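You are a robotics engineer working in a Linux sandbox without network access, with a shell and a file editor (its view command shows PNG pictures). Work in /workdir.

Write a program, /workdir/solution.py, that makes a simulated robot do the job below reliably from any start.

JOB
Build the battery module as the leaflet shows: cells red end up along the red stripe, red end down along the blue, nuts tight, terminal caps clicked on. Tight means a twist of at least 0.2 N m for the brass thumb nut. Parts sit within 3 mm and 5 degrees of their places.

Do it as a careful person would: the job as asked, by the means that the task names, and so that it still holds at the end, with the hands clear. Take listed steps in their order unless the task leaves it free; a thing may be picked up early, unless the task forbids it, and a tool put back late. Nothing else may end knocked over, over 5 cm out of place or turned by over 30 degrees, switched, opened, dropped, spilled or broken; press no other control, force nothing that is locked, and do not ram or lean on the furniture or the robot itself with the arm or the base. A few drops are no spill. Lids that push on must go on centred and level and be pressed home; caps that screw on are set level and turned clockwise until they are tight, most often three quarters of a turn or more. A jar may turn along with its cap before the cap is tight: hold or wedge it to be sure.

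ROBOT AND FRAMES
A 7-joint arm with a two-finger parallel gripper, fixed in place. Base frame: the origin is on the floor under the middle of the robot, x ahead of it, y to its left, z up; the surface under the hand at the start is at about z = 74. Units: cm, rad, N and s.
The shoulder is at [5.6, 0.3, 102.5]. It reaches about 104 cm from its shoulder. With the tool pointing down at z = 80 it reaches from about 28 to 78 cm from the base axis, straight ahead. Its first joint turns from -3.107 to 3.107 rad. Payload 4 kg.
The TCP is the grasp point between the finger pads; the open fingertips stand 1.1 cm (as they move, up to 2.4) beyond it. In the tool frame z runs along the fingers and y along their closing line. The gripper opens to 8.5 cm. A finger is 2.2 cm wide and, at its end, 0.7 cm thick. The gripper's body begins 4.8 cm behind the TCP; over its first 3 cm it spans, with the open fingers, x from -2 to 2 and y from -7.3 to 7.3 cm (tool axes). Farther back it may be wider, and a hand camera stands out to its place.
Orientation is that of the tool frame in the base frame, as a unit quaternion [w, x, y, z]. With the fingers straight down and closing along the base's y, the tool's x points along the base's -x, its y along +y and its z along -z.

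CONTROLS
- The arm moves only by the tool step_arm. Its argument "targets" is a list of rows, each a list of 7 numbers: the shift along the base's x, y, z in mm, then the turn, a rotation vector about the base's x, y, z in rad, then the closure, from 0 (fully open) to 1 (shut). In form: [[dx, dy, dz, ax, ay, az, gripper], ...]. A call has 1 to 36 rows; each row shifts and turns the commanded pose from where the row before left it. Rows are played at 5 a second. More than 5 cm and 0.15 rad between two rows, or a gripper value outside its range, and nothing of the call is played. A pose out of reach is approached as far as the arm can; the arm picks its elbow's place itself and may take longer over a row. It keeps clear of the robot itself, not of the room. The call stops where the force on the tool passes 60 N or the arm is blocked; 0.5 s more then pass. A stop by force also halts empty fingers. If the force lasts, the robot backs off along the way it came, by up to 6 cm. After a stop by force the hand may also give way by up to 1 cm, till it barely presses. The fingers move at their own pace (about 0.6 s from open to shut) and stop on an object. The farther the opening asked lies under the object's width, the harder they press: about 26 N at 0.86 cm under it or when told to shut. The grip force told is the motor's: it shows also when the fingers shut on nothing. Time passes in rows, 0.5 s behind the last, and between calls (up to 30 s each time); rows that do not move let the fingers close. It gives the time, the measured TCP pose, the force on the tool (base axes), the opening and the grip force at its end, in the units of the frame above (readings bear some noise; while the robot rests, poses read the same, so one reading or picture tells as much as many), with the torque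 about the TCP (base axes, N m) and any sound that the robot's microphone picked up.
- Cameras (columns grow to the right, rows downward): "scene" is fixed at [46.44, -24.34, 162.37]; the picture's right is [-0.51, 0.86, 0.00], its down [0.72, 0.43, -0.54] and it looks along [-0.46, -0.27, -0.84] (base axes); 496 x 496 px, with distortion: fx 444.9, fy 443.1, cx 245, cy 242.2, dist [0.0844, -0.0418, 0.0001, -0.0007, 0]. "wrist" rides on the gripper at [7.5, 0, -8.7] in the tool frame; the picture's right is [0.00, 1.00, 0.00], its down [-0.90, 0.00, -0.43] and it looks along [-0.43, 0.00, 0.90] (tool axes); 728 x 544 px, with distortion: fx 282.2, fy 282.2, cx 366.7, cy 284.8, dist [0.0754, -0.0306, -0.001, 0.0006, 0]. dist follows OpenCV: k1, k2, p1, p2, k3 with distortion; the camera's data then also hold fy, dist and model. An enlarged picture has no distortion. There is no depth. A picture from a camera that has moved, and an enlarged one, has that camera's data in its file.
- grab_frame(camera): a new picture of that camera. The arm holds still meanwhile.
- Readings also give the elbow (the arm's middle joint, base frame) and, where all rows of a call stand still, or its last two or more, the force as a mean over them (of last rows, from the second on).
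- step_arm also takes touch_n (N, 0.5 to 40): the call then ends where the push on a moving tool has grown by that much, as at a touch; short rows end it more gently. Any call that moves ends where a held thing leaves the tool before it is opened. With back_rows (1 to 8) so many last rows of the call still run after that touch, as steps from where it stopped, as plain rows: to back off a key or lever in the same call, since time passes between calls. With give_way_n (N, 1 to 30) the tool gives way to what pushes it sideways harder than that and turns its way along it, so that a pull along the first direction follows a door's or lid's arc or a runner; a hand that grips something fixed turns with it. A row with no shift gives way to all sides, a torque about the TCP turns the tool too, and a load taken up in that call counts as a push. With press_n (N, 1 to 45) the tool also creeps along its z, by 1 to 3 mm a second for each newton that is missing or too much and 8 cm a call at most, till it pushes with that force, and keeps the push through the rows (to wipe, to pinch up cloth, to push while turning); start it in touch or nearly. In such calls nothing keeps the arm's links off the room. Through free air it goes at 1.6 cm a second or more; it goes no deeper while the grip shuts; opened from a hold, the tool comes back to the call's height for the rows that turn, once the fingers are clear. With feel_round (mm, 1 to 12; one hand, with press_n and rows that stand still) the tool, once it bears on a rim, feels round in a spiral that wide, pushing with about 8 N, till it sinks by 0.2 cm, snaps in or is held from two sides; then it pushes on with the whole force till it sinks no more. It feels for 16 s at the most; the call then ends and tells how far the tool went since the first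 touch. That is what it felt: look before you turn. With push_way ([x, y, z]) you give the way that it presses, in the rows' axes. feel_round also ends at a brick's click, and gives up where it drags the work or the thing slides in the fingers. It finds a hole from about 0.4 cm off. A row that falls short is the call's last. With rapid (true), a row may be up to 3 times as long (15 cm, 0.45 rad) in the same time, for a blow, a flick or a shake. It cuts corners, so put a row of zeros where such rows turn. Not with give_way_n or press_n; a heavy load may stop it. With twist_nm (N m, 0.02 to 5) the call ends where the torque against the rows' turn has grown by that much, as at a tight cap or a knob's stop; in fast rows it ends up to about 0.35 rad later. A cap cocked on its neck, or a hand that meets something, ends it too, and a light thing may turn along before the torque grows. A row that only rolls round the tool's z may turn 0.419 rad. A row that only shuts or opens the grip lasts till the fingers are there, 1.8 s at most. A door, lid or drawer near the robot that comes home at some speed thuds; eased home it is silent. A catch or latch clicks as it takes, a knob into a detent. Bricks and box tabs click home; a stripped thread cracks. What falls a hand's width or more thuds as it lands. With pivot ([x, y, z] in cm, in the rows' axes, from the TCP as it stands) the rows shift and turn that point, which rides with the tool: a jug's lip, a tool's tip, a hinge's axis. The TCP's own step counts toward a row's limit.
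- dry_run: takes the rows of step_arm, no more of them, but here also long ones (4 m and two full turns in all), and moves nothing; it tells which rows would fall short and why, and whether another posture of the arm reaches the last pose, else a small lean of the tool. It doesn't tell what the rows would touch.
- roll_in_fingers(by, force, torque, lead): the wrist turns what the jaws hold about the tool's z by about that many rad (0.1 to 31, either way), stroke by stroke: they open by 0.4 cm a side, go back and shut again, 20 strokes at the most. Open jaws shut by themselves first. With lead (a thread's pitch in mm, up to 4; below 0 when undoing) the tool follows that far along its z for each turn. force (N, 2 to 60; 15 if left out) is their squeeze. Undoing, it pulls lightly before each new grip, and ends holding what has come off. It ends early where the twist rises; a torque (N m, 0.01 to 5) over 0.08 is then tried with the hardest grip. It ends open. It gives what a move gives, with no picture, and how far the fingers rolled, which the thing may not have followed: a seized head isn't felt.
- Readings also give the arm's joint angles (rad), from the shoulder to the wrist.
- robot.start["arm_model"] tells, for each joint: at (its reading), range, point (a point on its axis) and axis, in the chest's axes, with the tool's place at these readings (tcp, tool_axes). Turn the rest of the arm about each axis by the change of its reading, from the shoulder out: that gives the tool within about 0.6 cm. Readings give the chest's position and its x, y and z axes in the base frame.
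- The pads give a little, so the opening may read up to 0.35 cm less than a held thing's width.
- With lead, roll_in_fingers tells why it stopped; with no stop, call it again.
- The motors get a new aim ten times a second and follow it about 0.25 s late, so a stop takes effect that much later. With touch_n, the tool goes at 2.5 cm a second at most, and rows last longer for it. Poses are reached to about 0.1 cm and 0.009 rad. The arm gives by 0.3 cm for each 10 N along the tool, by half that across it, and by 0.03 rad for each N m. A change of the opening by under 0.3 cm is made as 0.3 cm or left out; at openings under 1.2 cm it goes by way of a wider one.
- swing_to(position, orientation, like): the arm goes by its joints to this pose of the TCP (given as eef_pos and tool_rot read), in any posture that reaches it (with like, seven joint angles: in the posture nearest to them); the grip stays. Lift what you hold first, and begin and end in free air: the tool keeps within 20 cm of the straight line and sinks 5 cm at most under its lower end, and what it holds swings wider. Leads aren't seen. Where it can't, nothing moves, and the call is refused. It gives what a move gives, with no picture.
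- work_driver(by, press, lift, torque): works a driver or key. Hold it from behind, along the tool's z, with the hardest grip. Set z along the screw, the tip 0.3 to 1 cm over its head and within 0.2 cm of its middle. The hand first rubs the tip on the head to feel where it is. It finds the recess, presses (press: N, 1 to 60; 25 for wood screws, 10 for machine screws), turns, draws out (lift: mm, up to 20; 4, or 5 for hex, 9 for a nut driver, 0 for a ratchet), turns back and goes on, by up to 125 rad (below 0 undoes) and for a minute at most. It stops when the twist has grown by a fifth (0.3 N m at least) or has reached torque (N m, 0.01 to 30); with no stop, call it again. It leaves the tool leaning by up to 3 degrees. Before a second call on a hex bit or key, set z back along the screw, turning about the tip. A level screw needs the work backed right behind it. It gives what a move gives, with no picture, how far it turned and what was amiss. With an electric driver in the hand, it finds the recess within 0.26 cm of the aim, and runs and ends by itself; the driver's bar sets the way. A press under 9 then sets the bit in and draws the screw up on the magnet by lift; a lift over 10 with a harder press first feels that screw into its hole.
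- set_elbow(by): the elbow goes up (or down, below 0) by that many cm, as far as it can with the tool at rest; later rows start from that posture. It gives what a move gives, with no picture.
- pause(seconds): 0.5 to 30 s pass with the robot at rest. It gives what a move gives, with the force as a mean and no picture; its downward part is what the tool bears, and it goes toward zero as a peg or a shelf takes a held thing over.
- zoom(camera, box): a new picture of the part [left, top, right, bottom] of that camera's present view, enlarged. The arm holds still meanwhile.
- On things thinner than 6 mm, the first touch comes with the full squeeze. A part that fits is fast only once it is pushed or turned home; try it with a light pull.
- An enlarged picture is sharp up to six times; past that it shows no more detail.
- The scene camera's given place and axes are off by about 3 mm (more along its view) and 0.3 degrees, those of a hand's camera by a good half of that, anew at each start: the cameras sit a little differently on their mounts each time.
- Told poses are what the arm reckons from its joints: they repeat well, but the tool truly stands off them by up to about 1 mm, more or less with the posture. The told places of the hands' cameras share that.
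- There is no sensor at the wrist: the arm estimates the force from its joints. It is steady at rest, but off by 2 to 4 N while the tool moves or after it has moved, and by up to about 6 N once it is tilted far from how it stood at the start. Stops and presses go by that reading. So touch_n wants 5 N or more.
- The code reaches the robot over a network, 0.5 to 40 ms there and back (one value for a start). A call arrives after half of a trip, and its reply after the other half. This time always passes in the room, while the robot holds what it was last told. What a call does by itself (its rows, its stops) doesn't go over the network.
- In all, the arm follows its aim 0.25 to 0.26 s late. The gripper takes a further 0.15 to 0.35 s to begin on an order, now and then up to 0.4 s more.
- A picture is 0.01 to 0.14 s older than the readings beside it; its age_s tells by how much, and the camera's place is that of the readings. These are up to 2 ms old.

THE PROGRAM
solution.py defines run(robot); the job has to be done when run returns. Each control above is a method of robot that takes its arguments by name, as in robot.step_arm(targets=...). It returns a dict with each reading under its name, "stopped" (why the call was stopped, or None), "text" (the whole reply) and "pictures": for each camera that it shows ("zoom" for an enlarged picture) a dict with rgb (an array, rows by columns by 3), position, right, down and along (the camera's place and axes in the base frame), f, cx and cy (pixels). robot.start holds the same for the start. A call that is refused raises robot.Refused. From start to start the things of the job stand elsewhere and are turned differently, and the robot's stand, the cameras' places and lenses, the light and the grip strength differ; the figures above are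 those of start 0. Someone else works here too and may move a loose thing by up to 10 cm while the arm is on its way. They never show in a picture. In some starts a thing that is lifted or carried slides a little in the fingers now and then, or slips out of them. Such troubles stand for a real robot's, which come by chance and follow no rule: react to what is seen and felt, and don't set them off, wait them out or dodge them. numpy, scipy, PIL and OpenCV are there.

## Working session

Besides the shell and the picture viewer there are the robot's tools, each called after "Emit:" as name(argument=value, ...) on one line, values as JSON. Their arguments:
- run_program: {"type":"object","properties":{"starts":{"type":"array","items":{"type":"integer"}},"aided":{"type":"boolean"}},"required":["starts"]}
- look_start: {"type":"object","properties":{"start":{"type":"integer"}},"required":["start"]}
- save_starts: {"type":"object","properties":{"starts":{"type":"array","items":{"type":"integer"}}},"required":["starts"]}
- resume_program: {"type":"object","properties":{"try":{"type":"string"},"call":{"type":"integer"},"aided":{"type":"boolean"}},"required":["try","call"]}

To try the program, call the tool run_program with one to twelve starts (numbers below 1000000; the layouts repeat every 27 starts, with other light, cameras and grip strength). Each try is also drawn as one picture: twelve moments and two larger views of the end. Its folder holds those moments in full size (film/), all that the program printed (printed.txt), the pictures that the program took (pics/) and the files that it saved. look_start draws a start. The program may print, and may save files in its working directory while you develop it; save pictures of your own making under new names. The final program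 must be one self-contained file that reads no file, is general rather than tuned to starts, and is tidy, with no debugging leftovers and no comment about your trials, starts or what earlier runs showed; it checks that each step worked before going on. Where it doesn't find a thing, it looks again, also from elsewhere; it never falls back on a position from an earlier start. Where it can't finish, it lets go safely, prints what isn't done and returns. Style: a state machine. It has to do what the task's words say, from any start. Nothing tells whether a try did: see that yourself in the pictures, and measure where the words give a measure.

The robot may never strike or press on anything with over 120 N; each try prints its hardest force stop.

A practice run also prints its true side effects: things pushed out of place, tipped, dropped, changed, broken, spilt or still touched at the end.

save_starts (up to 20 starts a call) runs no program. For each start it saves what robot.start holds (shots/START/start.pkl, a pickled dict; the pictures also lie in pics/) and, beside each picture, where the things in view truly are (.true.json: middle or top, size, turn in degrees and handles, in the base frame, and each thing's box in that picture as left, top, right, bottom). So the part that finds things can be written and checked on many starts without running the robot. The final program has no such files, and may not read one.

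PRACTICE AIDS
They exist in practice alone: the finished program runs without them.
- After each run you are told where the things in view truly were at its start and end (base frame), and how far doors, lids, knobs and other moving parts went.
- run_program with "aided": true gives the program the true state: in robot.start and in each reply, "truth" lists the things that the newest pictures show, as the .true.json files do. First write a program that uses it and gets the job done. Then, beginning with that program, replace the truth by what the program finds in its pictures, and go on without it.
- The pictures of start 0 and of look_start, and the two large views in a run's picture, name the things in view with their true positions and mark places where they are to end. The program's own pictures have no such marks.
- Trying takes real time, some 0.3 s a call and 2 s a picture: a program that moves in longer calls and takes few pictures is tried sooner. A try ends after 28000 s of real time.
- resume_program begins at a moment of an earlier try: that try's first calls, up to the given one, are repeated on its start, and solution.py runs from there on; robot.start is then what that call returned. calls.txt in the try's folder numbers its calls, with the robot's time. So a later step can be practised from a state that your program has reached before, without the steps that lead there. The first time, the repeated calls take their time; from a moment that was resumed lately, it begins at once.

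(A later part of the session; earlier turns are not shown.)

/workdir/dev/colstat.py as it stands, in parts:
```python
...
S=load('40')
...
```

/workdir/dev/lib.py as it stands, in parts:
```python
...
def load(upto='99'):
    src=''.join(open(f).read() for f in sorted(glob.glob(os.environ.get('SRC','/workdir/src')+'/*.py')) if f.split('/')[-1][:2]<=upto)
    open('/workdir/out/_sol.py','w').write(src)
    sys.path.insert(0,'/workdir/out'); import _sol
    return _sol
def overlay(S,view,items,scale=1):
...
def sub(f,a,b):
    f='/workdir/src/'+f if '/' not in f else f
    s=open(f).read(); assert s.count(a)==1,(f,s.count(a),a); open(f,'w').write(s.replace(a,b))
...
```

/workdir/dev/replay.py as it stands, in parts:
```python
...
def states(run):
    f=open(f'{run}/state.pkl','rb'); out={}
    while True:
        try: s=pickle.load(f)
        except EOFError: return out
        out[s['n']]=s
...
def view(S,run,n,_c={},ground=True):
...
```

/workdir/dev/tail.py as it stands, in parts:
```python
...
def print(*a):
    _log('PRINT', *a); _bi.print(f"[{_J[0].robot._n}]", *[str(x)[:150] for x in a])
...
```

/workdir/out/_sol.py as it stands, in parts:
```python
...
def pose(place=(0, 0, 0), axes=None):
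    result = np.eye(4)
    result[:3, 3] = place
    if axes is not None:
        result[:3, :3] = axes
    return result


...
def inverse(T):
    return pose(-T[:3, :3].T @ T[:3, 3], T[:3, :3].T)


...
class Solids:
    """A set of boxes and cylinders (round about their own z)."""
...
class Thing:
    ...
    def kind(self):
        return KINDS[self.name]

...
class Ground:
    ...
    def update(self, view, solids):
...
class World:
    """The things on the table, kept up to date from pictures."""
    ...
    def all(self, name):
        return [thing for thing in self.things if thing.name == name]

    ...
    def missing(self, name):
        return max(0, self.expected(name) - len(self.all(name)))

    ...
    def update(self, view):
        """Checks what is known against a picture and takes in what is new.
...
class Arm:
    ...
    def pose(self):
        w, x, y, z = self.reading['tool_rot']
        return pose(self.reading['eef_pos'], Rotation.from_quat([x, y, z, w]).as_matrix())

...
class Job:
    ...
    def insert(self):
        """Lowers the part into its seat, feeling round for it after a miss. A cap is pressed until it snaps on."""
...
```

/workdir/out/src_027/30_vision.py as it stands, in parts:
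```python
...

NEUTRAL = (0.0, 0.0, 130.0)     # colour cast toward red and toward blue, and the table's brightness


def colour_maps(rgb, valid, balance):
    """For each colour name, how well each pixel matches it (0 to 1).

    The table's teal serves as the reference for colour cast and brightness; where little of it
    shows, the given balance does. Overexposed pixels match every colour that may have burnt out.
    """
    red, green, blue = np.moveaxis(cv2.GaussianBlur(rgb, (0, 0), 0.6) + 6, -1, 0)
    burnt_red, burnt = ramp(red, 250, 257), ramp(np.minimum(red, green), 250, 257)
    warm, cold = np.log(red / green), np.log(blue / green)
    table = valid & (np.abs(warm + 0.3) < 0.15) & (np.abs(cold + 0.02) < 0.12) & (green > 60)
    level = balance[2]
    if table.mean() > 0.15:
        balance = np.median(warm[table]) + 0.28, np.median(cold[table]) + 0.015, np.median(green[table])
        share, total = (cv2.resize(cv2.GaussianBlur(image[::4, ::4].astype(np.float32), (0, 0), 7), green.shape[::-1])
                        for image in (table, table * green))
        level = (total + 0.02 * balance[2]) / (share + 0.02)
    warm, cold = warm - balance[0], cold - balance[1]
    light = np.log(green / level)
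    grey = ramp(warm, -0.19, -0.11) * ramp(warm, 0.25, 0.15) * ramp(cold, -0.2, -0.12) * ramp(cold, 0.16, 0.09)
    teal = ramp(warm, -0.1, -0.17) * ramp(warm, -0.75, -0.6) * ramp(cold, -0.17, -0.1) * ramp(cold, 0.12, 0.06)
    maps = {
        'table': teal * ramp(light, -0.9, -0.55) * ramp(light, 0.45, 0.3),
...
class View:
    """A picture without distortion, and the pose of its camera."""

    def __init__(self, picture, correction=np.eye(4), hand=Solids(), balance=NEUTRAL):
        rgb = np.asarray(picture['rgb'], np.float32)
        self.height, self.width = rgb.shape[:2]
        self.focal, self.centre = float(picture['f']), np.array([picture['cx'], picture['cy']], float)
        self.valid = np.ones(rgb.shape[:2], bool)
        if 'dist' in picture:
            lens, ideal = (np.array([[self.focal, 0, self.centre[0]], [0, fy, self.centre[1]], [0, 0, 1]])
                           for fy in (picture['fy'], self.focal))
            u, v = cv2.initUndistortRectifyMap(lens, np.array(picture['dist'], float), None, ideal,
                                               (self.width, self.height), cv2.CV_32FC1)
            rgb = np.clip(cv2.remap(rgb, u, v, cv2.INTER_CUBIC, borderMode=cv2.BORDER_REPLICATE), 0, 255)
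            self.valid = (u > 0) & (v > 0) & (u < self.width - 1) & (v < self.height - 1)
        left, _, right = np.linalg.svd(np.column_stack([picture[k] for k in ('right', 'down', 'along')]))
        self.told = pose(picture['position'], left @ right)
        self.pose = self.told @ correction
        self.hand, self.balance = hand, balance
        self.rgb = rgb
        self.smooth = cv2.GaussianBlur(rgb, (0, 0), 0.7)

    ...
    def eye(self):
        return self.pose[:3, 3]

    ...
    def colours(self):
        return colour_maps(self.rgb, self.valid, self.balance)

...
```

```bash
cd /workdir && cat dev/colstat.py dev/t_start.py dev/t_warm2.py dev/replay.py dev/tail.py dev/lib.py; ls shots | wc -l; grep -n "new_site\|site_ok" -n src/*
```

```text
import sys,json,glob; sys.path.insert(0,'/workdir/dev')
from lib import *
S=load('40')
NAMES={'module base':'base','cooling plate':'cooler','upper cell frame':'frame','clamp plate':'clamp','round battery cell':'cell','nickel bus bar':'bar','copper bus bar':'bar','red terminal cap':'red cap','black terminal cap':'black cap'}
def truth(s):
    out=[]
    for t in json.load(open(f'/workdir/shots/{s}/pics/000_scene.true.json'))['things']:
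        n=NAMES[t['name']]; T=S.at(*t['centre'][:2],t['foot_top_z'][0]+(.25 if n=='frame' and 0 else 0),np.radians(t['yaw']+180*('copper' in t['name'])))
        if t['tilt']>90: T=T@S.RED_END_DOWN
        out.append((n,t['name'],T,t))
    return out
def views(s):
    st=pickle.load(open(f'/workdir/shots/{s}/start.pkl','rb'))
    from scipy.spatial.transform import Rotation as R
    w,x,y,z=st['tool_rot']; T=S.pose(st['eef_pos'],R.from_quat([x,y,z,w]).as_matrix())
    return S.View(st['pictures']['scene']),S.View(st['pictures']['wrist'],hand=S.hand_in_sight(st['grip_width']).moved(T))
if __name__=='__main__':
  rows=[]
  for s in sorted(int(x.split('/')[-1]) for x in glob.glob('/workdir/shots/*')):
    tr=truth(s)
    for cam,v in zip('sw',views(s)):
        r=dict(s=s,cam=cam)
        m=v.colours['table']>.6
        if m.mean()<.05: continue
        r['table']=np.median(v.rgb[m],0)
        for n,full,T,t in tr:
            if n in('frame','clamp','base') or 'copper' in full:
                pts=S.KINDS[n].shape.patches[1 if n=='base' else 0][1]
                uv=v.project(S.carry(T,pts)); ok=v.lookup(v.clear,uv)
                if ok.mean()>.7:
                    c=v.lookup(v.rgb[...,0],uv)[ok],v.lookup(v.rgb[...,1],uv)[ok],v.lookup(v.rgb[...,2],uv)[ok]
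                    r[n]=np.median(c,1); r[n+'_m']={k:float(np.median(v.lookup(v.colours[k],uv)[ok])) for k in('orange','yellow','metal','red','bar')}
        rows.append(r)
  pickle.dump(rows,open('/workdir/out/colrows.pkl','wb'))
  import matplotlib; matplotlib.use('Agg'); import matplotlib.pyplot as P
  f,ax=P.subplots(1,2,figsize=(14,7))
  for n,c in(('frame','orange'),('clamp','y'),('base','gray'),('bar','r')):
    for r in rows:
        if n in r:
            t=np.log(r['table']+6); x=np.log(r[n]+6); warm=x[0]-x[1]-(t[0]-t[1])-.28; cold=x[2]-x[1]-(t[2]-t[1])-.015
            ax[0].plot(warm,cold,'o' if r['cam']=='w' else '+',color=c,ms=4); ax[1].plot(r['table'][1],r[n].max(),'o' if r['cam']=='w' else '+',color=c,ms=4)
  ax[0].set_xlim(-.3,.7); ax[0].set_ylim(-.7,.2); ax[0].grid(); P.tight_layout(); P.savefig('/workdir/out/col.png',dpi=70)
  print(len(rows),sum('frame' in r for r in rows if r['cam']=='w'))
"""detection on the start wrist pictures"""
import sys; sys.path.insert(0,'/workdir/dev')
from colstat import *
trace(S)
from multiprocessing import Pool
def one(s):
    v=views(s)[1]; W=S.World(); W.update(v); tr=truth(s); out=[]; n=0; used=set()
    for name,full,T,t in tr:
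        th=S.Thing(name,T); uv=v.project(np.vstack(th.solids.hulls()))
        vis=v.lookup(v.clear,uv).mean()>.95 and v.sharpness(th.middle)>4.5
        c=[b for b in W.all(name) if S.distance(b.middle[:2],th.middle[:2])<1.3 and (b.pose[2,2]*T[2,2]>.9)]
        used|={id(b) for b in c}; n+=vis
        if vis and not c: out.append(f'miss {name}{th.middle[:2].round()}')
    out+=[f'FALSE {b.name}{b.middle[:2].round()}' for b in W.things if id(b) not in used and b.name not in('leaflet','rack','tray','nut')]
    l=W.one('leaflet')
    if l and (S.reach_of(l.pose[:3,3])<62 or l.pose[:2,1]@S.unit(l.pose[:2,3]-S.SHOULDER[:2])<.6): out.append(f'LEAFLET {S.reach_of(l.pose[:3,3]):.0f} {l.pose[:2,1]@S.unit(l.pose[:2,3]-S.SHOULDER[:2]):.2f}')
    if len(sys.argv)>1: cv2.imwrite(f'/workdir/out/st{s}.png',overlay(S,v,[(t.name+('v' if t.pose[2,2]<0 else ''),t.kind.shape,t.pose) for t in W.things])[...,::-1])
    return s,n,out,l and (round(S.reach_of(l.pose[:3,3])),round(l.pose[:2,1]@S.unit(l.pose[:2,3]-S.SHOULDER[:2]),2))
ss=[int(x) for x in sys.argv[1:]] or sorted(int(x.split('/')[-1]) for x in glob.glob('/workdir/shots/*'))
R=Pool(2).map(one,ss)
for s,n,out,l in R:
    if out: print(s,n,'; '.join(out).replace('. ',' ').replace('.]',']'))
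print('visible',sum(r[1] for r in R),'miss',sum(o.startswith('miss') for r in R for o in r[2]),'false',sum(o.startswith('FALSE') for r in R for o in r[2]))
print(sorted({r[3] for r in R if r[3]})[::3])
import sys; sys.path.insert(0,'/workdir/dev')
from lib import *; import replay as R
from multiprocessing import Pool
S=load()
def one(run):
    st=R.states(run); out={}
    first=next((s for s in st.values() if sum(t[0]=='bar' for t in s['things'])==2 and s['n']>10),None)
    if not first: return run,out
    for n,s in st.items():
        bars=[t for t in s['things'] if t[0]=='bar']
        if not bars and s['held']!='bar': continue
        v,w,s=R.view(S,run,n,ground=False)
        for b in w.all('bar')+([w.held] if s['held']=='bar' else []):
            pts=S.carry(b.pose,b.kind.shape.patches[0][1]); uv=v.project(pts); ok=v.lookup(v.clear,uv)
            if ok.sum()<=8: continue
            ok2=ok&~w.solids(but=[b]).crossed(pts,v.eye,0.3)
            x=v.lookup(v.colours['warmth'],uv)
            key='held%d'%sum(m[0]=='bar' for m in s['mounted']) if b is w.held else tuple((b.middle[:2]/8).round().astype(int).tolist())
            out.setdefault(key,[]).append((n,round(float(np.percentile(x[ok],70)),2),round(float(np.percentile(x[ok2],70)),2) if ok2.sum()>8 else None,round(float(np.median(x[ok2])),2) if ok2.sum()>8 else None))
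    return run,out
for run,out in Pool(2).map(one,sorted(sum((glob.glob(f'/workdir/runs/{p}*') for p in sys.argv[1:]),[])),1):
    txt=''
    for k,v in out.items():
        a=np.array([x[1] for x in v]); b=np.array([x[2] for x in v if x[2] is not None])
        if len(b): txt+=f' | {k} n{len(b)} raw max {a.max():.2f} masked {b.min():.2f} {np.median(b):.2f} {b.max():.2f}' if k[0]!='h' else f' | {k} {b.min():.2f} {b.max():.2f}'
    print(run[-11:],txt)
import pickle,json,glob,numpy as np
from PIL import Image
def states(run):
    f=open(f'{run}/state.pkl','rb'); out={}
    while True:
        try: s=pickle.load(f)
        except EOFError: return out
        out[s['n']]=s
def pics(run):
    """call number (as in the log) -> picture file stem"""
    st=sorted(states(run)); fs=sorted((f for f in glob.glob(f'{run}/pics/*.json') if not f.split('/')[-1].startswith('000')),key=lambda f:int(f.split('/')[-1].split('_')[0]))
    fs=fs[-len(st):] if len(fs)>=len(st) else fs
    return {n:f[:-5] for n,f in zip(st,fs)}
def view(S,run,n,_c={},ground=True):
    if run not in _c: _c[run]=(states(run),pics(run))
    st,ps=_c[run]; s=st[n]; p=json.load(open(ps[n]+'.json')); p['rgb']=np.array(Image.open(ps[n]+'.png').convert('RGB'))
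    v=S.View(p,s['corr'],S.hand_in_sight(s['w']).moved(s['tool']),s.get('balance',S.NEUTRAL))
    w=S.World(); w.astray={k:[h if isinstance(h,tuple) else (h,.4) for h in v] for k,v in s.get('astray',{}).items()}; w.things=[S.Thing(a,T,wa,m,sh,0,*f) for (a,T,m,wa,sh),f in zip(s['things'],s.get('flags',[(False,True)]*99))]; w.mounted=[S.Thing(a,T) for a,T in s['mounted']]
    if ground:
        key=(run,'g')
        if key not in _c:
            g=S.Ground()
            for m in sorted(st)[:8]:
                vv,ww,_=view(S,run,m,ground=False)
                if vv.focal<400: g.update(vv,ww.solids())
            _c[key]=g
        import copy; w.ground=copy.deepcopy(_c[key])
        prev=[m for m in st if m<n][-1:]
        for m in prev:
            vv,ww,_=view(S,run,m,ground=False)
            if vv.focal<400: w.ground.update(vv,sum((t.solids for t in ww.things if t.sure),S.Solids()))
    if s['held']: w.held=S.Thing(s['held'],s['tool']@s['in_hand'])
    return v,w,s
def job(S,snap):
    s=pickle.load(open(snap,'rb')); j=S.Job.__new__(S.Job); j.world=w=S.World(); j.arm=type('A',(),dict(pose=S.pose(axes=S.pointing_down(0)))); j.planner=S.Planner(w,j.arm)
    w.things=[S.Thing(**t) for t in s['things']]; w.mounted=[S.Thing(**t) for t in s['mounted']]; w.astray=s.get('astray',{})
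    j.ready=True; j.steps=[x for x in S.leaflet_steps(w.one('base').pose) if x.label in s['left']]
    g=w.ground; un=lambda k: np.unpackbits(s[k])[:g.bare.size].reshape(g.bare.shape)>0
    if 'top' in s:
        g.bare=un('bare'); top=un('top'); g.inland=g.depths(top); g.beyond=g.depths(~top&(np.linalg.norm(g.grid[...,:2]-S.SHOULDER[:2],axis=2)>S.OWN_SPACE))
    else:
        run=snap.rsplit('/',1)[0]
        for n in sorted(states(run))[:3]: g.update(view(S,run,n)[0],w.solids())
    return j


# ======== development logging (not part of the final program)
import pickle as _pk, time as _time, traceback as _tb, builtins as _bi
_LOG = open('log.txt', 'w'); _J = [None]
np.set_printoptions(precision=3, suppress=True, linewidth=200)
def _log(*a):
    j = _J[0]
    _bi.print(f"[{j.robot._n} {j.arm.reading['time_s']:.0f}s]" if j else '', *a, file=_LOG, flush=True)
def print(*a):
    _log('PRINT', *a); _bi.print(f"[{_J[0].robot._n}]", *[str(x)[:150] for x in a])
_NAME = {id(k.shape): n for n, k in KINDS.items()}
_fit_edges = fit_edges; _QUIET = [0]
def _draw(view, items):
    im = np.ascontiguousarray(view.rgb.astype(np.uint8))
    for label, shape, T, bl in items:
        e, _ = edges_in_sight(view, shape, T, bl)
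        uv = view.project(carry(T, e[:, :3]))
        for u, v in uv: cv2.circle(im, (int(round(u*16)), int(round(v*16))), 9, (255, 0, 255), -1, cv2.LINE_AA, 4)
        if len(uv) and label: cv2.putText(im, label, (int(uv[:, 0].min()), int(uv[:, 1].min())-2), 0, 0.35, (255, 255, 0), 1, cv2.LINE_AA)
    cv2.imwrite(f'v{view.n:04d}.jpg', im[..., ::-1], [1, 88])
def fit_edges(view, shape, start, sigma, blockers=Solids(), **k):
    f = _fit_edges(view, shape, start, sigma, blockers, **k)
    if not _QUIET[0]:
        ax = k.get('axes', np.eye(3)); piv = k.get('pivot', start[:3, 3]); D = f.pose @ inverse(start)
        _log('   fit', view.n, _NAME.get(id(shape), 'module'), f'sup {f.support:.2f} sh {f.share:.2f} d', (carry(D, piv)-piv) @ ax, 'r', turn_vector(D[:3, :3]) @ ax, 'at', f.pose[:3, 3])
        view.items.append(('', shape, f.pose, blockers)); _draw(view, view.items)
    return f
def _wrap_eye(name):
    g = getattr(Eye, name)
    def w(self, *a):
        v = g(self, *a); v.n = self.robot._n; v.items = []
        j = _J[0]
        _pk.dump(dict(n=v.n, tool=self.arm.pose, w=self.arm.opening, corr=self.correction, in_hand=j.in_hand, astray=dict(j.world.astray), balance=self.balance, flags=[(t.askew, t.sure) for t in j.world.things], held=j.world.held and j.world.held.name,
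                      things=[(t.name, t.pose, t.merit, t.warmth, t.sharpness) for t in j.world.things], mounted=[(t.name, t.pose) for t in j.world.mounted]), _STATE); _STATE.flush()
        return v
    setattr(Eye, name, w)
_STATE = open('state.pkl', 'wb')
_wrap_eye('wide'); _wrap_eye('close_up')
_update = World.update
def _upd(self, view):
    before = {id(t): (t.name, t.middle) for t in self.things}; t0 = _time.process_time()
    _QUIET[0] += 1
    try: _update(self, view)
    finally: _QUIET[0] -= 1
    now = [(t.name, t.middle) for t in self.things]
    odd = [f"{t.name}{t.middle.round(1)}{'A' * t.askew}{'?' * (not t.sure)}z{t.pose[:3, 2].round(2)}m{t.merit:.2f}" for t in self.things if t.askew or not t.sure]
    gone = [f'{n}{p[:2].round(1)}' for n, p in before.values() if not any(m == n and distance(p, q) < 1 for m, q in now)]
    new = [f'{n}{p[:2].round(1)}' for n, p in now if not any(m == n and distance(p, q) < 1 for m, q in before.values())]
    _log('   update', view.n, f'{_time.process_time()-t0:.1f}s', 'gone', gone, 'new', new, 'missing', {n: self.missing(n) for n in KINDS if self.missing(n)}, *odd)
    view.items += [(t.name + ('v' if t.pose[2, 2] < -.7 else '' if t.pose[2, 2] > .7 else '-'), self.shape_of(t), t.pose, self.solids(but=[t])) for t in self.things]; _draw(view, view.items)
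World.update = _upd
_pinpoint = World.pinpoint
def _pin(self, view, thing):
    old = list(self.things); t0 = _time.process_time(); _QUIET[0] += 1
    try: _pinpoint(self, view, thing)
    finally: _QUIET[0] -= 1
    new = [t for t in self.things if t not in old]
    _log('   pinpoint', view.n, f'{_time.process_time()-t0:.1f}s', thing.name, [f"{t.middle.round(2)} askew {t.askew} z{t.pose[:3, 2].round(2)} x{t.pose[:3, 0].round(2)} merit {t.merit:.2f} sup {t.showing:.2f}" for t in new] or 'MIRAGE')
    _draw(view, [(t.name, t.kind.shape, t.pose, self.solids(but=[t])) for t in new])
World.pinpoint = _pin
# injected drops: DROPS = {label prefix: probability}
_RNG = [None]; _DONE = set()
_travel = Job.travel
def _trav(self, goal):
    held = self.world.held
    if held and DROPS and self.plan.mounts and self.step.label not in _DONE:
        _DONE.add(self.step.label)
        if _RNG[0].random() < max([p for k, p in DROPS.items() if self.step.label.startswith(k)] + [0]):
            poses = self.planner.way(self.arm.aim, goal, self.arm.opening, self.load())
            k = int(_RNG[0].integers(1, len(poses) + 1)); self.arm.play(poses[:k]); _log('INJECT drop', held.name, 'at', self.arm.pose[:3, 3], k, len(poses))
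            self.arm.ask_opening(self.plan.grip.width + 1.5); self.arm.play((poses + poses[-1:] * 3)[k:k + 3])
            self.arm.reading = dict(self.arm.reading, text='the held thing left the tool'); raise Setback('injected drop')
    return _travel(self, goal)
Job.travel = _trav
class _Spy:
    def __init__(s, r): s.__dict__['r'] = r
    def __getattr__(s, k):
        a = getattr(s.r, k)
        if k not in ('step_arm', 'roll_in_fingers', 'swing_to', 'pause', 'set_elbow'): return a
        def f(**kw):
            l = a(**kw); rows = kw.get('targets'); o = {x: y for x, y in kw.items() if x not in ('targets', 'position', 'orientation', 'like')}
            snd = [x for x in l['text'].split('\n') if any(w in x.lower() for w in ('sound', 'click', 'thud', 'hear', 'crack'))]
            _log(' ', k if not rows else f'{len(rows)}r {np.sum(rows, 0)[:3]/10}', o or '', 'p', l['eef_pos'], 'F', l['ft_force'], 'w', l['grip_width'], 'j37', round(l['joint angles'][2], 1), round(l['joint angles'][6], 1), (l['stopped'] or '')[:110], snd or '', {x: y for x, y in l.items() if 'roll' in x or 'strokes' in x} or '', l['text'][-300:] if 'feel_round' in kw else '')
            return l
        return f
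def _wrap_state(name):
    g = getattr(Job, name)
    def w(self):
        _log('STATE', name, self.steps[0].label if self.steps else '')
        if name in ('take', 'set_down'): g_ = self.plan.grip; _log('   plan', self.plan.thing.name, 'mounts' if self.plan.mounts else f'to {self.plan.goal[:3, 3].round(1)} side {g_.side.round(2)}', f'cost {self.plan.cost:.2f} w {g_.width} open {g_.opening:.1f} z', g_.tool[:3, 2].round(2), 'way', g_.way.round(2), 'c', g_.centre.round(2))
        if name in ('release', 'screw'): _log('   left %.2f' % self.height_left(), 'in hand', self.in_hand[:3, 3], self.in_hand[:3, 2])
        if name in SNAP and self.steps and self.ready: _pk.dump(_snapshot(self, name), open(f'snap{self.robot._n:04d}.pkl', 'wb'))
        try: return g(self)
        except (Setback, self.robot.Refused): raise
        except Exception: _log(_tb.format_exc()); _bi.print('BUG', _tb.format_exc()[-500:]); raise
    w.__name__ = name; setattr(Job, name, w)
SNAP = ('choose',)
def _snapshot(j, name):
    T = lambda t: dict(t.__dict__)
    return dict(state=name, n=j.robot._n, things=[T(t) for t in j.world.things], mounted=[T(t) for t in j.world.mounted], astray=j.world.astray, bare=np.packbits(j.world.ground.bare), top=np.packbits(j.world.ground.inland > 0), balance=j.eye.balance,
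                corr=j.eye.correction, mount=j.eye.mount, lens={k: v for k, v in j.eye.lens.items() if k != 'rgb'}, bearing=j.bearing, left=[s.label for s in j.steps], row=[s.place[0] for s in j.steps if s.name == 'cell'], closure=j.arm.closure)
for _n in STATES: _wrap_state(_n)
def run(robot):
    if RESUME:
        s = _pk.loads(RESUME); j = Job.__new__(Job); j.robot = _Spy(robot); j.arm = Arm(j.robot); j.arm.closure = s['closure']
        if 'eef_pos' not in robot.start: j.arm.reading = robot.pause(seconds=0.5)
        j.eye = Eye.__new__(Eye); j.eye.__dict__.update(robot=j.robot, arm=j.arm, lens=dict(s['lens'], rgb=np.zeros((544, 728, 3))), mount=s['mount'], correction=s['corr'], balance=s.get('balance', NEUTRAL))
        j.world = w = World(); j.planner = Planner(w, j.arm); w.astray = s.get('astray', {}); w.ground.bare = np.unpackbits(s['bare'])[:w.ground.bare.size].reshape(w.ground.bare.shape) > 0
        w.things = [Thing(**t) for t in s['things']]; w.mounted = [Thing(**t) for t in s['mounted']]
        j.bearing = s['bearing']; j.reset(); j.ready = True; j.steps = [x for x in leaflet_steps(w.one('base').pose) if x.label in s['left']]
        j.survey = getattr(j, s['state']); _J[0] = j; j.look()
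    else: j = Job(_Spy(robot))
    _J[0] = j; _RNG[0] = np.random.default_rng(int(abs(robot.start['eef_pos'][0] * 1000 + robot.start['eef_pos'][1] * 77)) + SEED + int(np.asarray(robot.start['pictures']['scene']['rgb']).sum() if not RESUME else 0))
    try: j.run()
    except Exception: _log(_tb.format_exc()); _bi.print(_tb.format_exc()[-900:])
    _log('END')
import glob,sys,types,pickle,time,os
import numpy as np, cv2
def load(upto='99'):
    src=''.join(open(f).read() for f in sorted(glob.glob(os.environ.get('SRC','/workdir/src')+'/*.py')) if f.split('/')[-1][:2]<=upto)
    open('/workdir/out/_sol.py','w').write(src)
    sys.path.insert(0,'/workdir/out'); import _sol
    return _sol
def overlay(S,view,items,scale=1):
    im=np.ascontiguousarray(view.rgb.astype(np.uint8))
    im[~view.clear]=(im[~view.clear]*0.5+(60,0,60)).astype(np.uint8)
    if scale!=1: im=cv2.resize(im,None,fx=scale,fy=scale,interpolation=cv2.INTER_CUBIC)
    for label,shape,T in items:
        e,_=S.edges_in_sight(view,shape,T,S.Solids())
        uv=(view.project(S.carry(T,e[:,:3]))+.5)*scale-.5
        for u,v in uv: cv2.circle(im,(int(round(u*16)),int(round(v*16))),9,(255,0,255),-1,cv2.LINE_AA,4)
        if len(uv) and label: cv2.putText(im,label,(int(uv[:,0].min()),int(uv[:,1].min())-2),0,0.35,(255,255,0),1,cv2.LINE_AA)
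    return im
def hand(S,l):
    T=S.pose(l['p'],l['R']); return S.hand_in_sight(l['w']).moved(T)
def sub(f,a,b):
    f='/workdir/src/'+f if '/' not in f else f
    s=open(f).read(); assert s.count(a)==1,(f,s.count(a),a); open(f,'w').write(s.replace(a,b))
def between(f,a,b,new):
    f='/workdir/src/'+f if '/' not in f else f
    s=open(f).read(); assert s.count(a)==1,(f,s.count(a),a); i=s.index(a); j=s.index(b,i+1) if b else len(s)
    open(f,'w').write(s[:i]+new+s[j:])
def trace(S):
    W=S.World; m=W.measure
    def measure(self,view,thing,slack,bl,**k):
        f=m(self,view,thing,slack,bl,**k)
        if thing.name in TR:
            sc,sh=self.judge(view,thing,f.pose)
            print('    ',thing.name,'known' if thing in self.things else 'new',np.round(f.pose[:3,3],1),'up%.1f yaw%.0f'%(f.pose[2,2],np.degrees(S.yaw_of(f.pose))),'col %.2f share %.2f sup %.2f'%(sc,sh,f.support))
        return f
    W.measure=measure
import os
TR=os.environ.get('TR','').split(',')
88
src/60_plan.py:406:    def site_ok(self, T):
src/60_plan.py:415:    def new_site(self, base):
src/60_plan.py:428:        goals = (goal for goal in goals if self.site_ok(shifted(goal, 0.6 * outward(goal[:3, 3])))
src/70_job.py:212:        site = self.planner.new_site(base)
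src/70_job.py:336:            return self.calibrate if self.planner.site_ok(self.base.pose) else self.move_base
```

```bash
cd /workdir && sed -n 325,430p src/70_job.py; sed -n 385,493p src/60_plan.py; grep -n "balance" src/50_arm.py; sed -n '/^class Eye/,$p' src/50_arm.py
```

```text
        if not self.search(lambda: world.one('base')):
            raise Setback('the base was not found')
        if self.mounted_part():
            return self.tighten if self.step.tightens else self.verify
        if world.unsure():
            return self.examine
        lookout = next(self.lookouts, None) if any(map(world.missing, world.astray)) else None
        if lookout is not None:
            self.look_from(lookout)
            return self.choose
        if not self.ready:
            return self.calibrate if self.planner.site_ok(self.base.pose) else self.move_base
        if not self.search(self.suitable):
            self.lose(self.step.name)
            raise Setback(f'the part for the {self.step.label} was not found')
        return self.choose if world.unsure() else self.choose_grip

    def choose_grip(self):
        self.plan = self.best_plan()
        if self.plan and not (self.plan.thing.askew and self.fumbles >= 3):
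            return self.approach
        self.fumbles = 0
        return self.rake if self.step.name == 'clamp' and not self.world.one('clamp').askew else self.make_room

    def make_room(self):
        """Plans to take away the nearest part that may be in the way."""
        wanted = self.suitable()
        gaps = {other: min(other.solids.gap(thing.skin).min() for thing in wanted)
                for other in self.world.things if other.name in HANDLES and other not in wanted}
        blockers = [other for other in sorted(gaps, key=gaps.get) if gaps[other] < 3.5 or other.askew]
        self.plan = next(filter(None, map(self.plan_for, blockers)), None)
        return self.approach if self.plan else self.drag

    def drag(self):
        """Drags a part that cannot be gripped where it lies toward free room."""
        thing, arm = max(self.suitable(), key=lambda thing: thing.askew), self.arm
        dragging = self.planner.dragging(thing)
        if dragging is None:
            thing.sure = False
            raise Setback(f'no grip was found for the {self.step.label}')
        tool, way = dragging
        back = -tool[:3, 2]
        self.travel(self.above(shifted(tool, 4.5 * (back - UP))))
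        self.world.drop([thing])
        self.lose(thing.name, shifted(thing.pose, way), thing.pose)
        try:
            self.reach_down(shifted(tool, UP * 0.4), 0.0, way=back)
            arm.feel(shifted(tool, -UP * 0.5), 6, pace=0.2)
            pressed = shifted(arm.aim, -UP * 0.15)
            arm.play(line(pressed, shifted(pressed, way), 0.5))
        finally:
            arm.play(line(arm.aim, shifted(arm.aim, back * 4.5)))
        self.withdraw()
        return self.choose

    def rake(self):
        """Draws the clamp plate along its rest until it is within reach."""
        plate, arm = self.world.one('clamp'), self.arm
        raking = self.planner.raking(plate)
        if raking is None:
            return self.make_room
        hook, end = raking
        if self.look_from_above(hook):
            return self.choose
        self.reach_down(hook, RAKE_OPENING)
        arm.feel(end, 15)
        way = (arm.pose[:3, 3] - hook[:3, 3]) * (1, 1, 0)
        plate.pose, plate.sharpness = shifted(plate.pose, way - RAKE_GAP * unit(way)), 0.0
        arm.go(shifted(arm.aim, -RAKE_GAP * unit(way)))
        self.withdraw(8.5)
        return self.choose

    # ---- taking a part

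    def reach_down(self, tool, opening, clear=4.5, way=UP):
        """Lowers the open fingers to a pose, the last stretch by touch."""
        arm = self.arm
        arm.ask_opening(opening)
        entry = shifted(tool, way * min(clear, arm.aim[2, 3] - tool[2, 3]))
        above = within_reach(shifted(entry, UP * (arm.aim[2, 3] - entry[2, 3])))
        arm.follow([above] * 2 + line(above, entry))
        if arm.feel(tool, 9) and (arm.pose[:3, 3] - tool[:3, 3]) @ way > 0.25:
            raise Setback('the fingers met something on the way down')

    def centre_on(self, thing, grip):
        """Makes sure that the part is between the open fingers, and evens them out."""
        arm, before = self.arm, thing.pose
        fit = self.world.measure(self.eye.wide(), thing, 0.25, self.world.solids(but=[thing]), either_way=False)
        if fit.share < 0.25:
            return
        if fit.support < 0.4:
            raise Setback('the part is not between the fingers')
        thing.pose = fit.pose
        centred = shifted(grip.tool, (carry(thing.pose, grip.centre) - carry(before, grip.centre)) * (1, 1, 0))
        if distance(arm.pose[:3, 3], centred[:3, 3]) > (0.05 if thing.name == 'nut' else 0.1):
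            arm.go(centred, 0.05)

    def squeeze(self, grip):
        arm = self.arm
        arm.grip(grip.width - 1.0)
        if not grip.width - 0.45 < arm.opening < grip.width + 0.2:
            opening = arm.opening
            arm.grip(grip.opening)
            raise Setback(f'the fingers closed to {opening} cm, not on the part')

    def approach(self):
        """A tool pose that sets the shut fingertips on top of a part, and a shift toward free room; or None."""
        others, skin = self.world.solids(but=[thing]), thing.skin
        body, tops = skin[skin[:, 2] > skin[:, 2].min() + 0.25], skin[skin[:, 2] > skin[:, 2].max() - 0.15]
        tops = tops[np.argsort(np.linalg.norm(tops - thing.middle, axis=1))][:24:4]
        ways = []
        for way in circle(0, 0, 0, 3.5, 16):
            gaps = others.gap(body + np.outer((0, 0.15, 0.3, 0.6, 1), way)[:, None], 3.0)
            if gaps.min() > min(gaps[0].min(), 0.0) - 0.15 and self.world.ground.margin(thing.middle + way)[0] > 4:
                ways.append((0.3 * max(0.0, reach_of(thing.middle + way) - 64) - gaps[-1].mean(), way))
        ways, options = sorted(ways, key=lambda way: way[0])[:4], []
        for top, yaw, tilt in itertools.product(tops, YAWS, (0.2, 0.5, 0.8, 1.0, -0.2, -0.5)):
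            axes = pointing_down(yaw, tilt)
            tool = pose(top - axes @ (-1.1 * np.sign(tilt), 0, tip_depth(0)), axes)
            cost = self.effort(tool, 4) + abs(tilt) + 0.1 * distance(top, thing.middle)
            options += [(cost + penalty, tool, way) for penalty, way in ways if np.isfinite(cost)]
        for _, tool, way in sorted(options, key=lambda option: option[0]):
            shifts = (0.1 * way - 0.2 * UP, 0.5 * way, way, -2 * tool[:3, 2], -4.5 * tool[:3, 2])
            if all(hand_room(shifted(tool, shift), 0.0, others) > 0.05 for shift in shifts):
                return tool, way
        return None

    def site_ok(self, T):
        """Whether all steps can be done on a base that stands there."""
        posts = carry(T, [(POST_X, 0, 0), (-POST_X, 0, 0)])
        sockets = carry(T, [(x, y, 0) for x, y in SOCKETS])
        if max(map(reach_of, posts)) > 69.6 or max(map(reach_of, sockets)) > 68.4 or reach_of(T[:3, 3]) < 40:
            return False
        swept = np.vstack([circle(*post[:2], TABLE + 19.5, 10.7, 24) for post in posts])
        return all(leaflet.solids.gap(swept).min() > 1.0 for leaflet in self.world.all('leaflet'))

    def new_site(self, base):
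        """Grip and goal for sliding the base to where it can be worked on, and the parts in its way; or None.

        It is too heavy to be lifted at arm's length.
        """
        world, away = self.world, outward(base.middle)
        stands = sum((thing.solids for thing in world.things if thing.name in ('tray', 'rack')), Solids())
        loose = [thing for thing in world.things if thing.name in HANDLES and stands.gap(thing.skin).min() > 0.5]
        fixed, rim = world.solids(but=[base] + loose), border(19.6, 10.0, (0.15, 1.2), 0.6)[0]
        moves = sorted(itertools.product(np.arange(-12, 30), np.arange(-30, 31), np.arange(-10, 11) * 0.15),
                       key=lambda move: np.hypot(move[0], move[1]) + 9 * abs(move[2]))
        goals = (shifted(base.pose @ at(yaw=spin), aside * np.cross(UP, away) - inward * away)
                 for inward, aside, spin in moves)
        goals = (goal for goal in goals if self.site_ok(shifted(goal, 0.6 * outward(goal[:3, 3])))
                 and world.ground.margin(carry(goal, rim)).min() > 5 and fixed.gap(carry(goal, rim)).min() > 1.6)
        grips = [grip for grip, _ in self.usable(base, upright_grips(base, tilts=(0, 0.1, -0.1, 0.2, 0.3)))]
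        options = []
        for rank, goal in enumerate(itertools.islice(goals, 600)):
            way = line(base.pose, goal, 1.0)
            grip = next((grip for grip in grips[:6]
                         if all(np.isfinite(strain(T @ inverse(grip.in_hand), STRETCH + 1)) for T in way)), None)
            if grip and fixed.gap(np.vstack([carry(T, rim) for T in way]), 1.0).min() > 0.5:
                track = Solids(np.array(way) @ base.kind.shape.solids.poses[0], [(9.8, 5.0, 0.6)] * len(way), [0] * len(way))
                track.halves[-1] += 1.0
                blockers = [thing for thing in loose if track.gap(thing.skin).min() < 0.5]
                options.append((len(blockers) + rank / 600, grip, goal, track, blockers))
                if not blockers:
                    break
        return min(options, key=lambda option: option[0])[1:] if options else None

    # ---- moving and looking

    def vantage(self, points, but=()):
        """The tool pose from which the camera sees these points best, and otherwise than before."""
        middle, blockers, solids = points.mean(0), self.world.solids(but), self.world.solids()
        back = 7.0 + 1.2 * np.linalg.norm(points - middle, axis=1).max()
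        options = []
        for yaw, tilt, more in itertools.product(bearing_of(middle) + YAWS[::2], (-0.2, 0.25, 0.6, 0.9), (0, 5, 12)):
            axes = pointing_down(yaw, tilt)
            tool = within_reach(pose(middle - axes @ (3, 0, back + more), axes))
            sight = middle - carry(tool, CAMERA)
            alike = sum(max(0.0, 1 - angle_between(sight, middle - eye)) for eye in self.visited
                        if distance(middle, eye) < 2 * np.linalg.norm(sight))
            options.append((self.effort(tool, 0) + 0.06 * np.linalg.norm(sight) + 1.5 * alike + 0.4 * abs(tilt - 0.4)
                            + 3 * max(0.0, angle_between(sight, axes @ (-0.3, 0, 1)) - 0.3)
                            + 1.5 * np.var(points @ unit(sight)) / np.var(points, axis=0).sum()
                            + 0.1 * lean_between(tool, self.arm.pose)
                            + 3 * blockers.crossed(points, middle - sight).mean(), tool))
        for cost, tool in sorted(options, key=lambda option: option[0]):
            if np.isfinite(cost) and hand_room(tool, FULL_OPENING, solids) > 1.5:
                self.visited.append(carry(tool, CAMERA))
                return tool
        raise Setback('there is no place to look from')

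    def way(self, start, goal, opening, load):
        """Poses that lead from start to goal above the things on the table; load is held, in the tool's frame."""
        others = self.world.solids(but=[self.world.held])
        points = np.vstack([*hand_skin(round(opening, 1)), load])[::2]

        def room(poses):
            return others.gap(np.vstack([carry(T, points) for T in poses]), 1.5).min()

        def raised(T, height, inward):
            T = shifted(T, UP * max(0.0, TABLE + height - carry(T, points)[:, 2].min()))
            return within_reach(shifted(T, -inward * outward(T[:3, 3])))

        wanted = min(0.8, room([start]), room([goal])) - 0.1
        short = distance(start[:3, 3], goal[:3, 3]) < 6 and lean_between(start, goal) < 0.45
        detours = [(0, 0)] * int(short) + [(8.3, 0), (SAFE_HEIGHT, 0), (SAFE_HEIGHT, 8), (15, 8), (15, 16), (28, 20)]
        options = []
        for height, inward in detours:
            corners = [start, raised(start, height, 0), raised(start, height, inward),
                       raised(goal, height, inward), raised(goal, height, 0), goal]
            legs = [sweep(a, b) for a, b in zip(corners, corners[1:]) if np.abs(a - b).max() > 1e-3]
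            poses = sum(legs, []) or [goal]
            options.append((room([T for a, b in zip([start] + poses, poses) for T in line(a, b, 1.5)]), poses))
            if options[-1][0] >= wanted:
                return poses
        return max(options, key=lambda option: option[0])[1]
208:        self.correction, self.balance = np.eye(4), NEUTRAL
212:        view = View(picture, self.correction, self.arm.solids(), self.balance)
213:        self.balance = view.colours['balance']
228:        return View(picture, self.correction, self.arm.solids(), self.balance)
class Eye:
    """The camera on the wrist."""

    def __init__(self, robot, arm):
        self.robot, self.arm = robot, arm
        self.lens = robot.start['pictures']['wrist']
        self.mount = inverse(arm.pose) @ View(self.lens).told
        self.correction, self.balance = np.eye(4), NEUTRAL

    def wide(self):
        picture = self.robot.grab_frame(camera='wrist')['pictures']['wrist']
        view = View(picture, self.correction, self.arm.solids(), self.balance)
        self.balance = view.colours['balance']
        return view

    def close_up(self, points):
        """An enlarged picture of the points' surroundings."""
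        lens, size = self.lens, np.array(self.lens['rgb'].shape[1::-1], float)
        local = carry(inverse(self.arm.pose @ self.mount @ self.correction), points)
        flat = local[:, :2] / np.maximum(local[:, 2:], 1.0)
        stretch = 1 + lens['dist'][0] * np.minimum((flat ** 2).sum(1, keepdims=True), 1.0)
        pixels = np.clip(lens['f'] * flat * stretch + (lens['cx'], lens['cy']), 0, size)
        low, high = pixels.min(0), pixels.max(0)
        half = size / 2 * np.clip(((high - low) / size).max() + 0.03, 0.36, 0.9)
        middle = np.clip((low + high) / 2, half, size - half)
        box = [int(round(value)) for value in (*(middle - half), *(middle + half))]
        picture = self.robot.zoom(camera='wrist', box=box)['pictures']['zoom']
        return View(picture, self.correction, self.arm.solids(), self.balance)
```

```bash
cd /workdir && cat > dev/t_cast.py <<'EOF'
import sys,glob,json; sys.path.insert(0,'/workdir/dev')
from lib import *
from PIL import Image
def mode(rgb):
    r,g,b=np.moveaxis(cv2.GaussianBlur(rgb.astype(np.float32),(0,0),0.6)+6,-1,0)
    w,c=np.log(r/g),np.log(b/g); ok=(g>60)&(w<0.0)&(w>-0.7)&(np.abs(c)<0.35)
    H,xe,ye=np.histogram2d(w[ok],c[ok],bins=(np.arange(-.7,.2,.01),np.arange(-.4,.4,.01)))
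    H=cv2.GaussianBlur(H,(0,0),3); i,j=np.unravel_index(H.argmax(),H.shape)
    m=(np.abs(w-xe[i])<.08)&(np.abs(c-ye[j])<.06)&(g>60)
    return np.median(w[m]),np.median(c[m]),np.median(g[m]),m.mean()
rows=[]
for d in sorted(glob.glob('shots/*'),key=lambda d:int(d.split('/')[1])):
    rows.append((d.split('/')[1],*mode(np.array(Image.open(d+'/pics/000_wrist.png').convert('RGB'))),*mode(np.array(Image.open(d+'/pics/000_scene.png').convert('RGB')))))
for d in sorted(glob.glob('runs/027*')):
    f=sorted(glob.glob(d+'/pics/*wrist.png'))
    rows.append((d[5:],*mode(np.array(Image.open(f[1]).convert('RGB'))),*mode(np.array(Image.open(d+'/pics/000_scene.png').convert('RGB')))))
A=np.array([r[1:] for r in rows]); np.set_printoptions(precision=2,suppress=True,linewidth=200)
print(np.percentile(A,[0,2,10,50,90,98,100],axis=0))
for r,a in zip(rows,A):
    if abs(a[0]+.28)>.1 or abs(a[1]+.015)>.09 or abs(a[4]+.28)>.1 or abs(a[5]+.015)>.09: print(r[0],a)
EOF
python dev/t_cast.py
```

```text
[[ -0.37  -0.11 104.48   0.29  -0.38  -0.17  77.71   0.35]
 [ -0.36  -0.09 109.63   0.34  -0.34  -0.11 113.47   0.37]
 [ -0.31  -0.08 120.22   0.4   -0.32  -0.08 117.3    0.4 ]
 [ -0.27  -0.04 142.57   0.5   -0.27  -0.04 138.14   0.45]
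 [ -0.23   0.01 170.22   0.61  -0.18   0.01 160.31   0.51]
 [ -0.16   0.04 191.56   0.66  -0.02   0.02 174.4    0.53]
 [ -0.01   0.1  193.31   0.68  -0.01   0.05 204.02   0.57]]
3 [ -0.31  -0.02 104.48   0.42  -0.07  -0.01 150.25   0.4 ]
13 [ -0.17  -0.06 191.67   0.46  -0.2   -0.07 173.11   0.41]
28 [ -0.24  -0.07 145.27   0.6   -0.17  -0.09 135.86   0.48]
38 [ -0.26  -0.04 143.91   0.51  -0.17  -0.06 132.86   0.48]
60 [ -0.21  -0.04 129.27   0.51  -0.02  -0.11 180.13   0.42]
67 [ -0.01  -0.11 185.97   0.29  -0.32  -0.03 122.26   0.48]
84 [ -0.37   0.1  162.72   0.47  -0.03  -0.02 204.02   0.43]
85 [ -0.16  -0.01 193.31   0.29  -0.29  -0.09 122.25   0.37]
117 [ -0.27  -0.1  132.07   0.36  -0.27  -0.12 134.96   0.4 ]
137 [ -0.26  -0.08 130.49   0.54  -0.01  -0.11 173.01   0.44]
148 [ -0.29  -0.04 130.48   0.4   -0.05  -0.05 169.74   0.43]
027_start16 [ -0.3   -0.06 123.62   0.61  -0.09  -0.17 123.77   0.38]
027_start17 [ -0.24  -0.01 152.77   0.43  -0.01  -0.05 157.09   0.47]
027_start22 [ -0.12  -0.09 144.97   0.5   -0.24  -0.02 113.48   0.37]
027_start24 [ -0.31   0.   173.3    0.59  -0.02  -0.04 174.29   0.4 ]
```

```bash
cd /workdir && cat > /tmp/e1.py <<'EOF'
import sys; sys.path.insert(0,'/workdir/dev')
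from lib import *
sub('30_vision.py','''NEUTRAL = (0.0, 0.0, 130.0)     # colour cast toward red and toward blue, and the table's brightness


def colour_maps(rgb, valid, balance):
    """For each colour name, how well each pixel matches it (0 to 1).

    The table's teal serves as the reference for colour cast and brightness; where little of it
    shows, the given balance does. Overexposed pixels match every colour that may have burnt out.
    """
''','''def balance_from(warm, cold, green, table):
    """The colour cast toward red and toward blue, and the brightness, as the table's pixels show them."""
    return np.median(warm[table]) + 0.28, np.median(cold[table]) + 0.015, np.median(green[table])


def rough_balance(warm, cold, green):
    """The balance of a camera of which nothing is known: the table is the least reddish of the large areas."""
    for tint in np.arange(-0.6, 0.0, 0.02):
        table = (np.abs(warm - tint) < 0.05) & (np.abs(cold + 0.03) < 0.2) & (green > 60)
        if table.mean() > 0.12:
            return balance_from(warm, cold, green, table)
    return 0.0, 0.0, 130.0


def colour_maps(rgb, valid, balance):
    """For each colour name, how well each pixel matches it (0 to 1).

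    The table's teal serves as the reference for colour cast and brightness; where little of it
    shows, the given balance does. Overexposed pixels match every colour that may have burnt out.
    """
''')
sub('30_vision.py','''    table = valid & (np.abs(warm + 0.3) < 0.15) & (np.abs(cold + 0.02) < 0.12) & (green > 60)
    level = balance[2]
    if table.mean() > 0.15:
        balance = np.median(warm[table]) + 0.28, np.median(cold[table]) + 0.015, np.median(green[table])
''','''    balance = balance or rough_balance(warm, cold, green)
    table = valid & (np.abs(warm - balance[0] + 0.3) < 0.15) & (np.abs(cold - balance[1] + 0.02) < 0.12) & (green > 60)
    level = balance[2]
    if table.mean() > 0.15:
        balance = balance_from(warm, cold, green, table)
''')
sub('30_vision.py','hand=Solids(), balance=NEUTRAL):','hand=Solids(), balance=None):')
sub('50_arm.py','''        self.mount = inverse(arm.pose) @ View(self.lens).told
        self.correction, self.balance = np.eye(4), NEUTRAL
''','''        view = View(self.lens)
        self.mount = inverse(arm.pose) @ view.told
        self.correction, self.balance = np.eye(4), view.colours['balance']
''')
EOF
python /tmp/e1.py; sed -i "s/s.get('balance', NEUTRAL)/s.get('balance')/" dev/tail.py; sed -i "s/s.get('balance',S.NEUTRAL)/s.get('balance')/" dev/replay.py; grep -n NEUTRAL -r dev src | head
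cat > dev/t_cast2.py <<'EOF'
import sys; sys.path.insert(0,'/workdir/dev')
from colstat import *
from PIL import Image
np.set_printoptions(precision=2,suppress=True,linewidth=200)
rows=[]
for d in sorted(glob.glob('shots/*'))+sorted(glob.glob('runs/02[37]*')):
    r=[]
    for cam in ('wrist','scene'):
        f=f'{d}/pics/000_{cam}'
        if not os.path.exists(f+'.json'): break
        p=json.load(open(f+'.json')); p['rgb']=np.array(Image.open(f+'.png').convert('RGB'))
        v=S.View(p); r+=[*v.colours['balance'],(v.colours['table']>.5).mean()]
    if len(r)==8: rows.append((d,np.array(r)))
A=np.array([r[1] for r in rows]); print(np.percentile(A,[0,2,10,50,90,98,100],axis=0))
for d,a in rows:
    if abs(a[0])>.09 or abs(a[1])>.09 or abs(a[4])>.09 or abs(a[5])>.09 or a[3]<.3 or a[7]<.2: print(d,a)
EOF
python dev/t_cast2.py
```

```text
[[ -0.15  -0.08 104.39   0.34  -0.09  -0.15  77.55   0.35]
 [ -0.1   -0.08 109.33   0.37  -0.09  -0.09 113.05   0.37]
 [ -0.04  -0.06 118.05   0.41  -0.05  -0.06 117.     0.4 ]
 [  0.01  -0.02 142.27   0.51   0.01  -0.02 136.23   0.46]
 [  0.04   0.03 169.51   0.67   0.06   0.03 157.33   0.52]
 [  0.08   0.07 188.9    0.68   0.11   0.05 164.43   0.53]
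 [  0.15   0.11 191.8    0.69   0.19   0.07 173.36   0.58]]
shots/117 [  0.01  -0.08 132.45   0.38   0.01  -0.11 134.17   0.41]
shots/13 [  0.11  -0.05 190.41   0.47   0.08  -0.05 173.17   0.42]
shots/145 [  0.06  -0.01 169.86   0.45   0.1   -0.05 158.65   0.46]
shots/28 [  0.04  -0.05 145.29   0.59   0.12  -0.08 135.86   0.48]
shots/3 [ -0.03  -0.   104.39   0.42  -0.09   0.04 109.27   0.4 ]
shots/38 [  0.02  -0.03 143.74   0.51   0.11  -0.04 133.23   0.49]
shots/84 [ -0.1    0.11 160.5    0.51  -0.05   0.04 157.33   0.41]
shots/85 [ -0.15   0.04 145.29   0.44  -0.01  -0.07 121.64   0.38]
shots/87 [  0.01  -0.01 136.13   0.42  -0.09   0.03 113.44   0.52]
runs/023_start84 [ -0.1    0.11 160.5    0.51  -0.05   0.04 157.33   0.41]
runs/023_start85 [ -0.15   0.04 145.29   0.44  -0.01  -0.07 121.64   0.38]
runs/023_start87 [  0.01  -0.01 136.13   0.42  -0.09   0.03 113.44   0.52]
runs/027_start16 [ -0.    -0.04 138.58   0.47   0.19  -0.15 123.04   0.38]
runs/027_start22 [  0.15  -0.08 119.58   0.65   0.04  -0.   114.06   0.38]
```

```bash
cd /workdir && cat > /tmp/t22.py <<'EOF'
import sys; sys.path.insert(0,'/workdir/dev')
from lib import *; import replay as R, json
from PIL import Image
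S=load()
run='runs/027_start22'
st=R.states(run); W=S.World(); ims=[]
p=json.load(open(run+'/pics/000_wrist.json')); p['rgb']=np.array(Image.open(run+'/pics/000_wrist.png').convert('RGB')); bal=S.View(p).colours['balance']
for n in sorted(st)[:4]:
    v,_,s=R.view(S,run,n,ground=False); v.balance=bal; bal=v.colours['balance']
    W.update(v); print(n,np.round(bal,2),{k:W.missing(k) for k in S.KINDS if W.missing(k)},[(round(t.warmth,2)) for t in W.all('bar')])
    ims.append(overlay(S,v,[(t.name+('v' if t.pose[2,2]<0 else ''),t.kind.shape,t.pose) for t in W.things]))
cv2.imwrite('out/t22.png',np.vstack([np.hstack(ims[:2]),np.hstack(ims[2:])])[...,::-1])
EOF
python /tmp/t22.py
```

```text
5 [ 1.6000e-01 -8.0000e-02  1.4492e+02] {'cell': 5, 'black cap': 1} [0.94, 0.08]
7 [ 1.5000e-01 -8.0000e-02  1.2459e+02] {} [0.08, 0.94]
9 [ 1.6000e-01 -8.0000e-02  1.3142e+02] {} [0.08, 0.94]
11 [ 1.6000e-01 -8.0000e-02  1.3204e+02] {} [0.97, 0.08]
```

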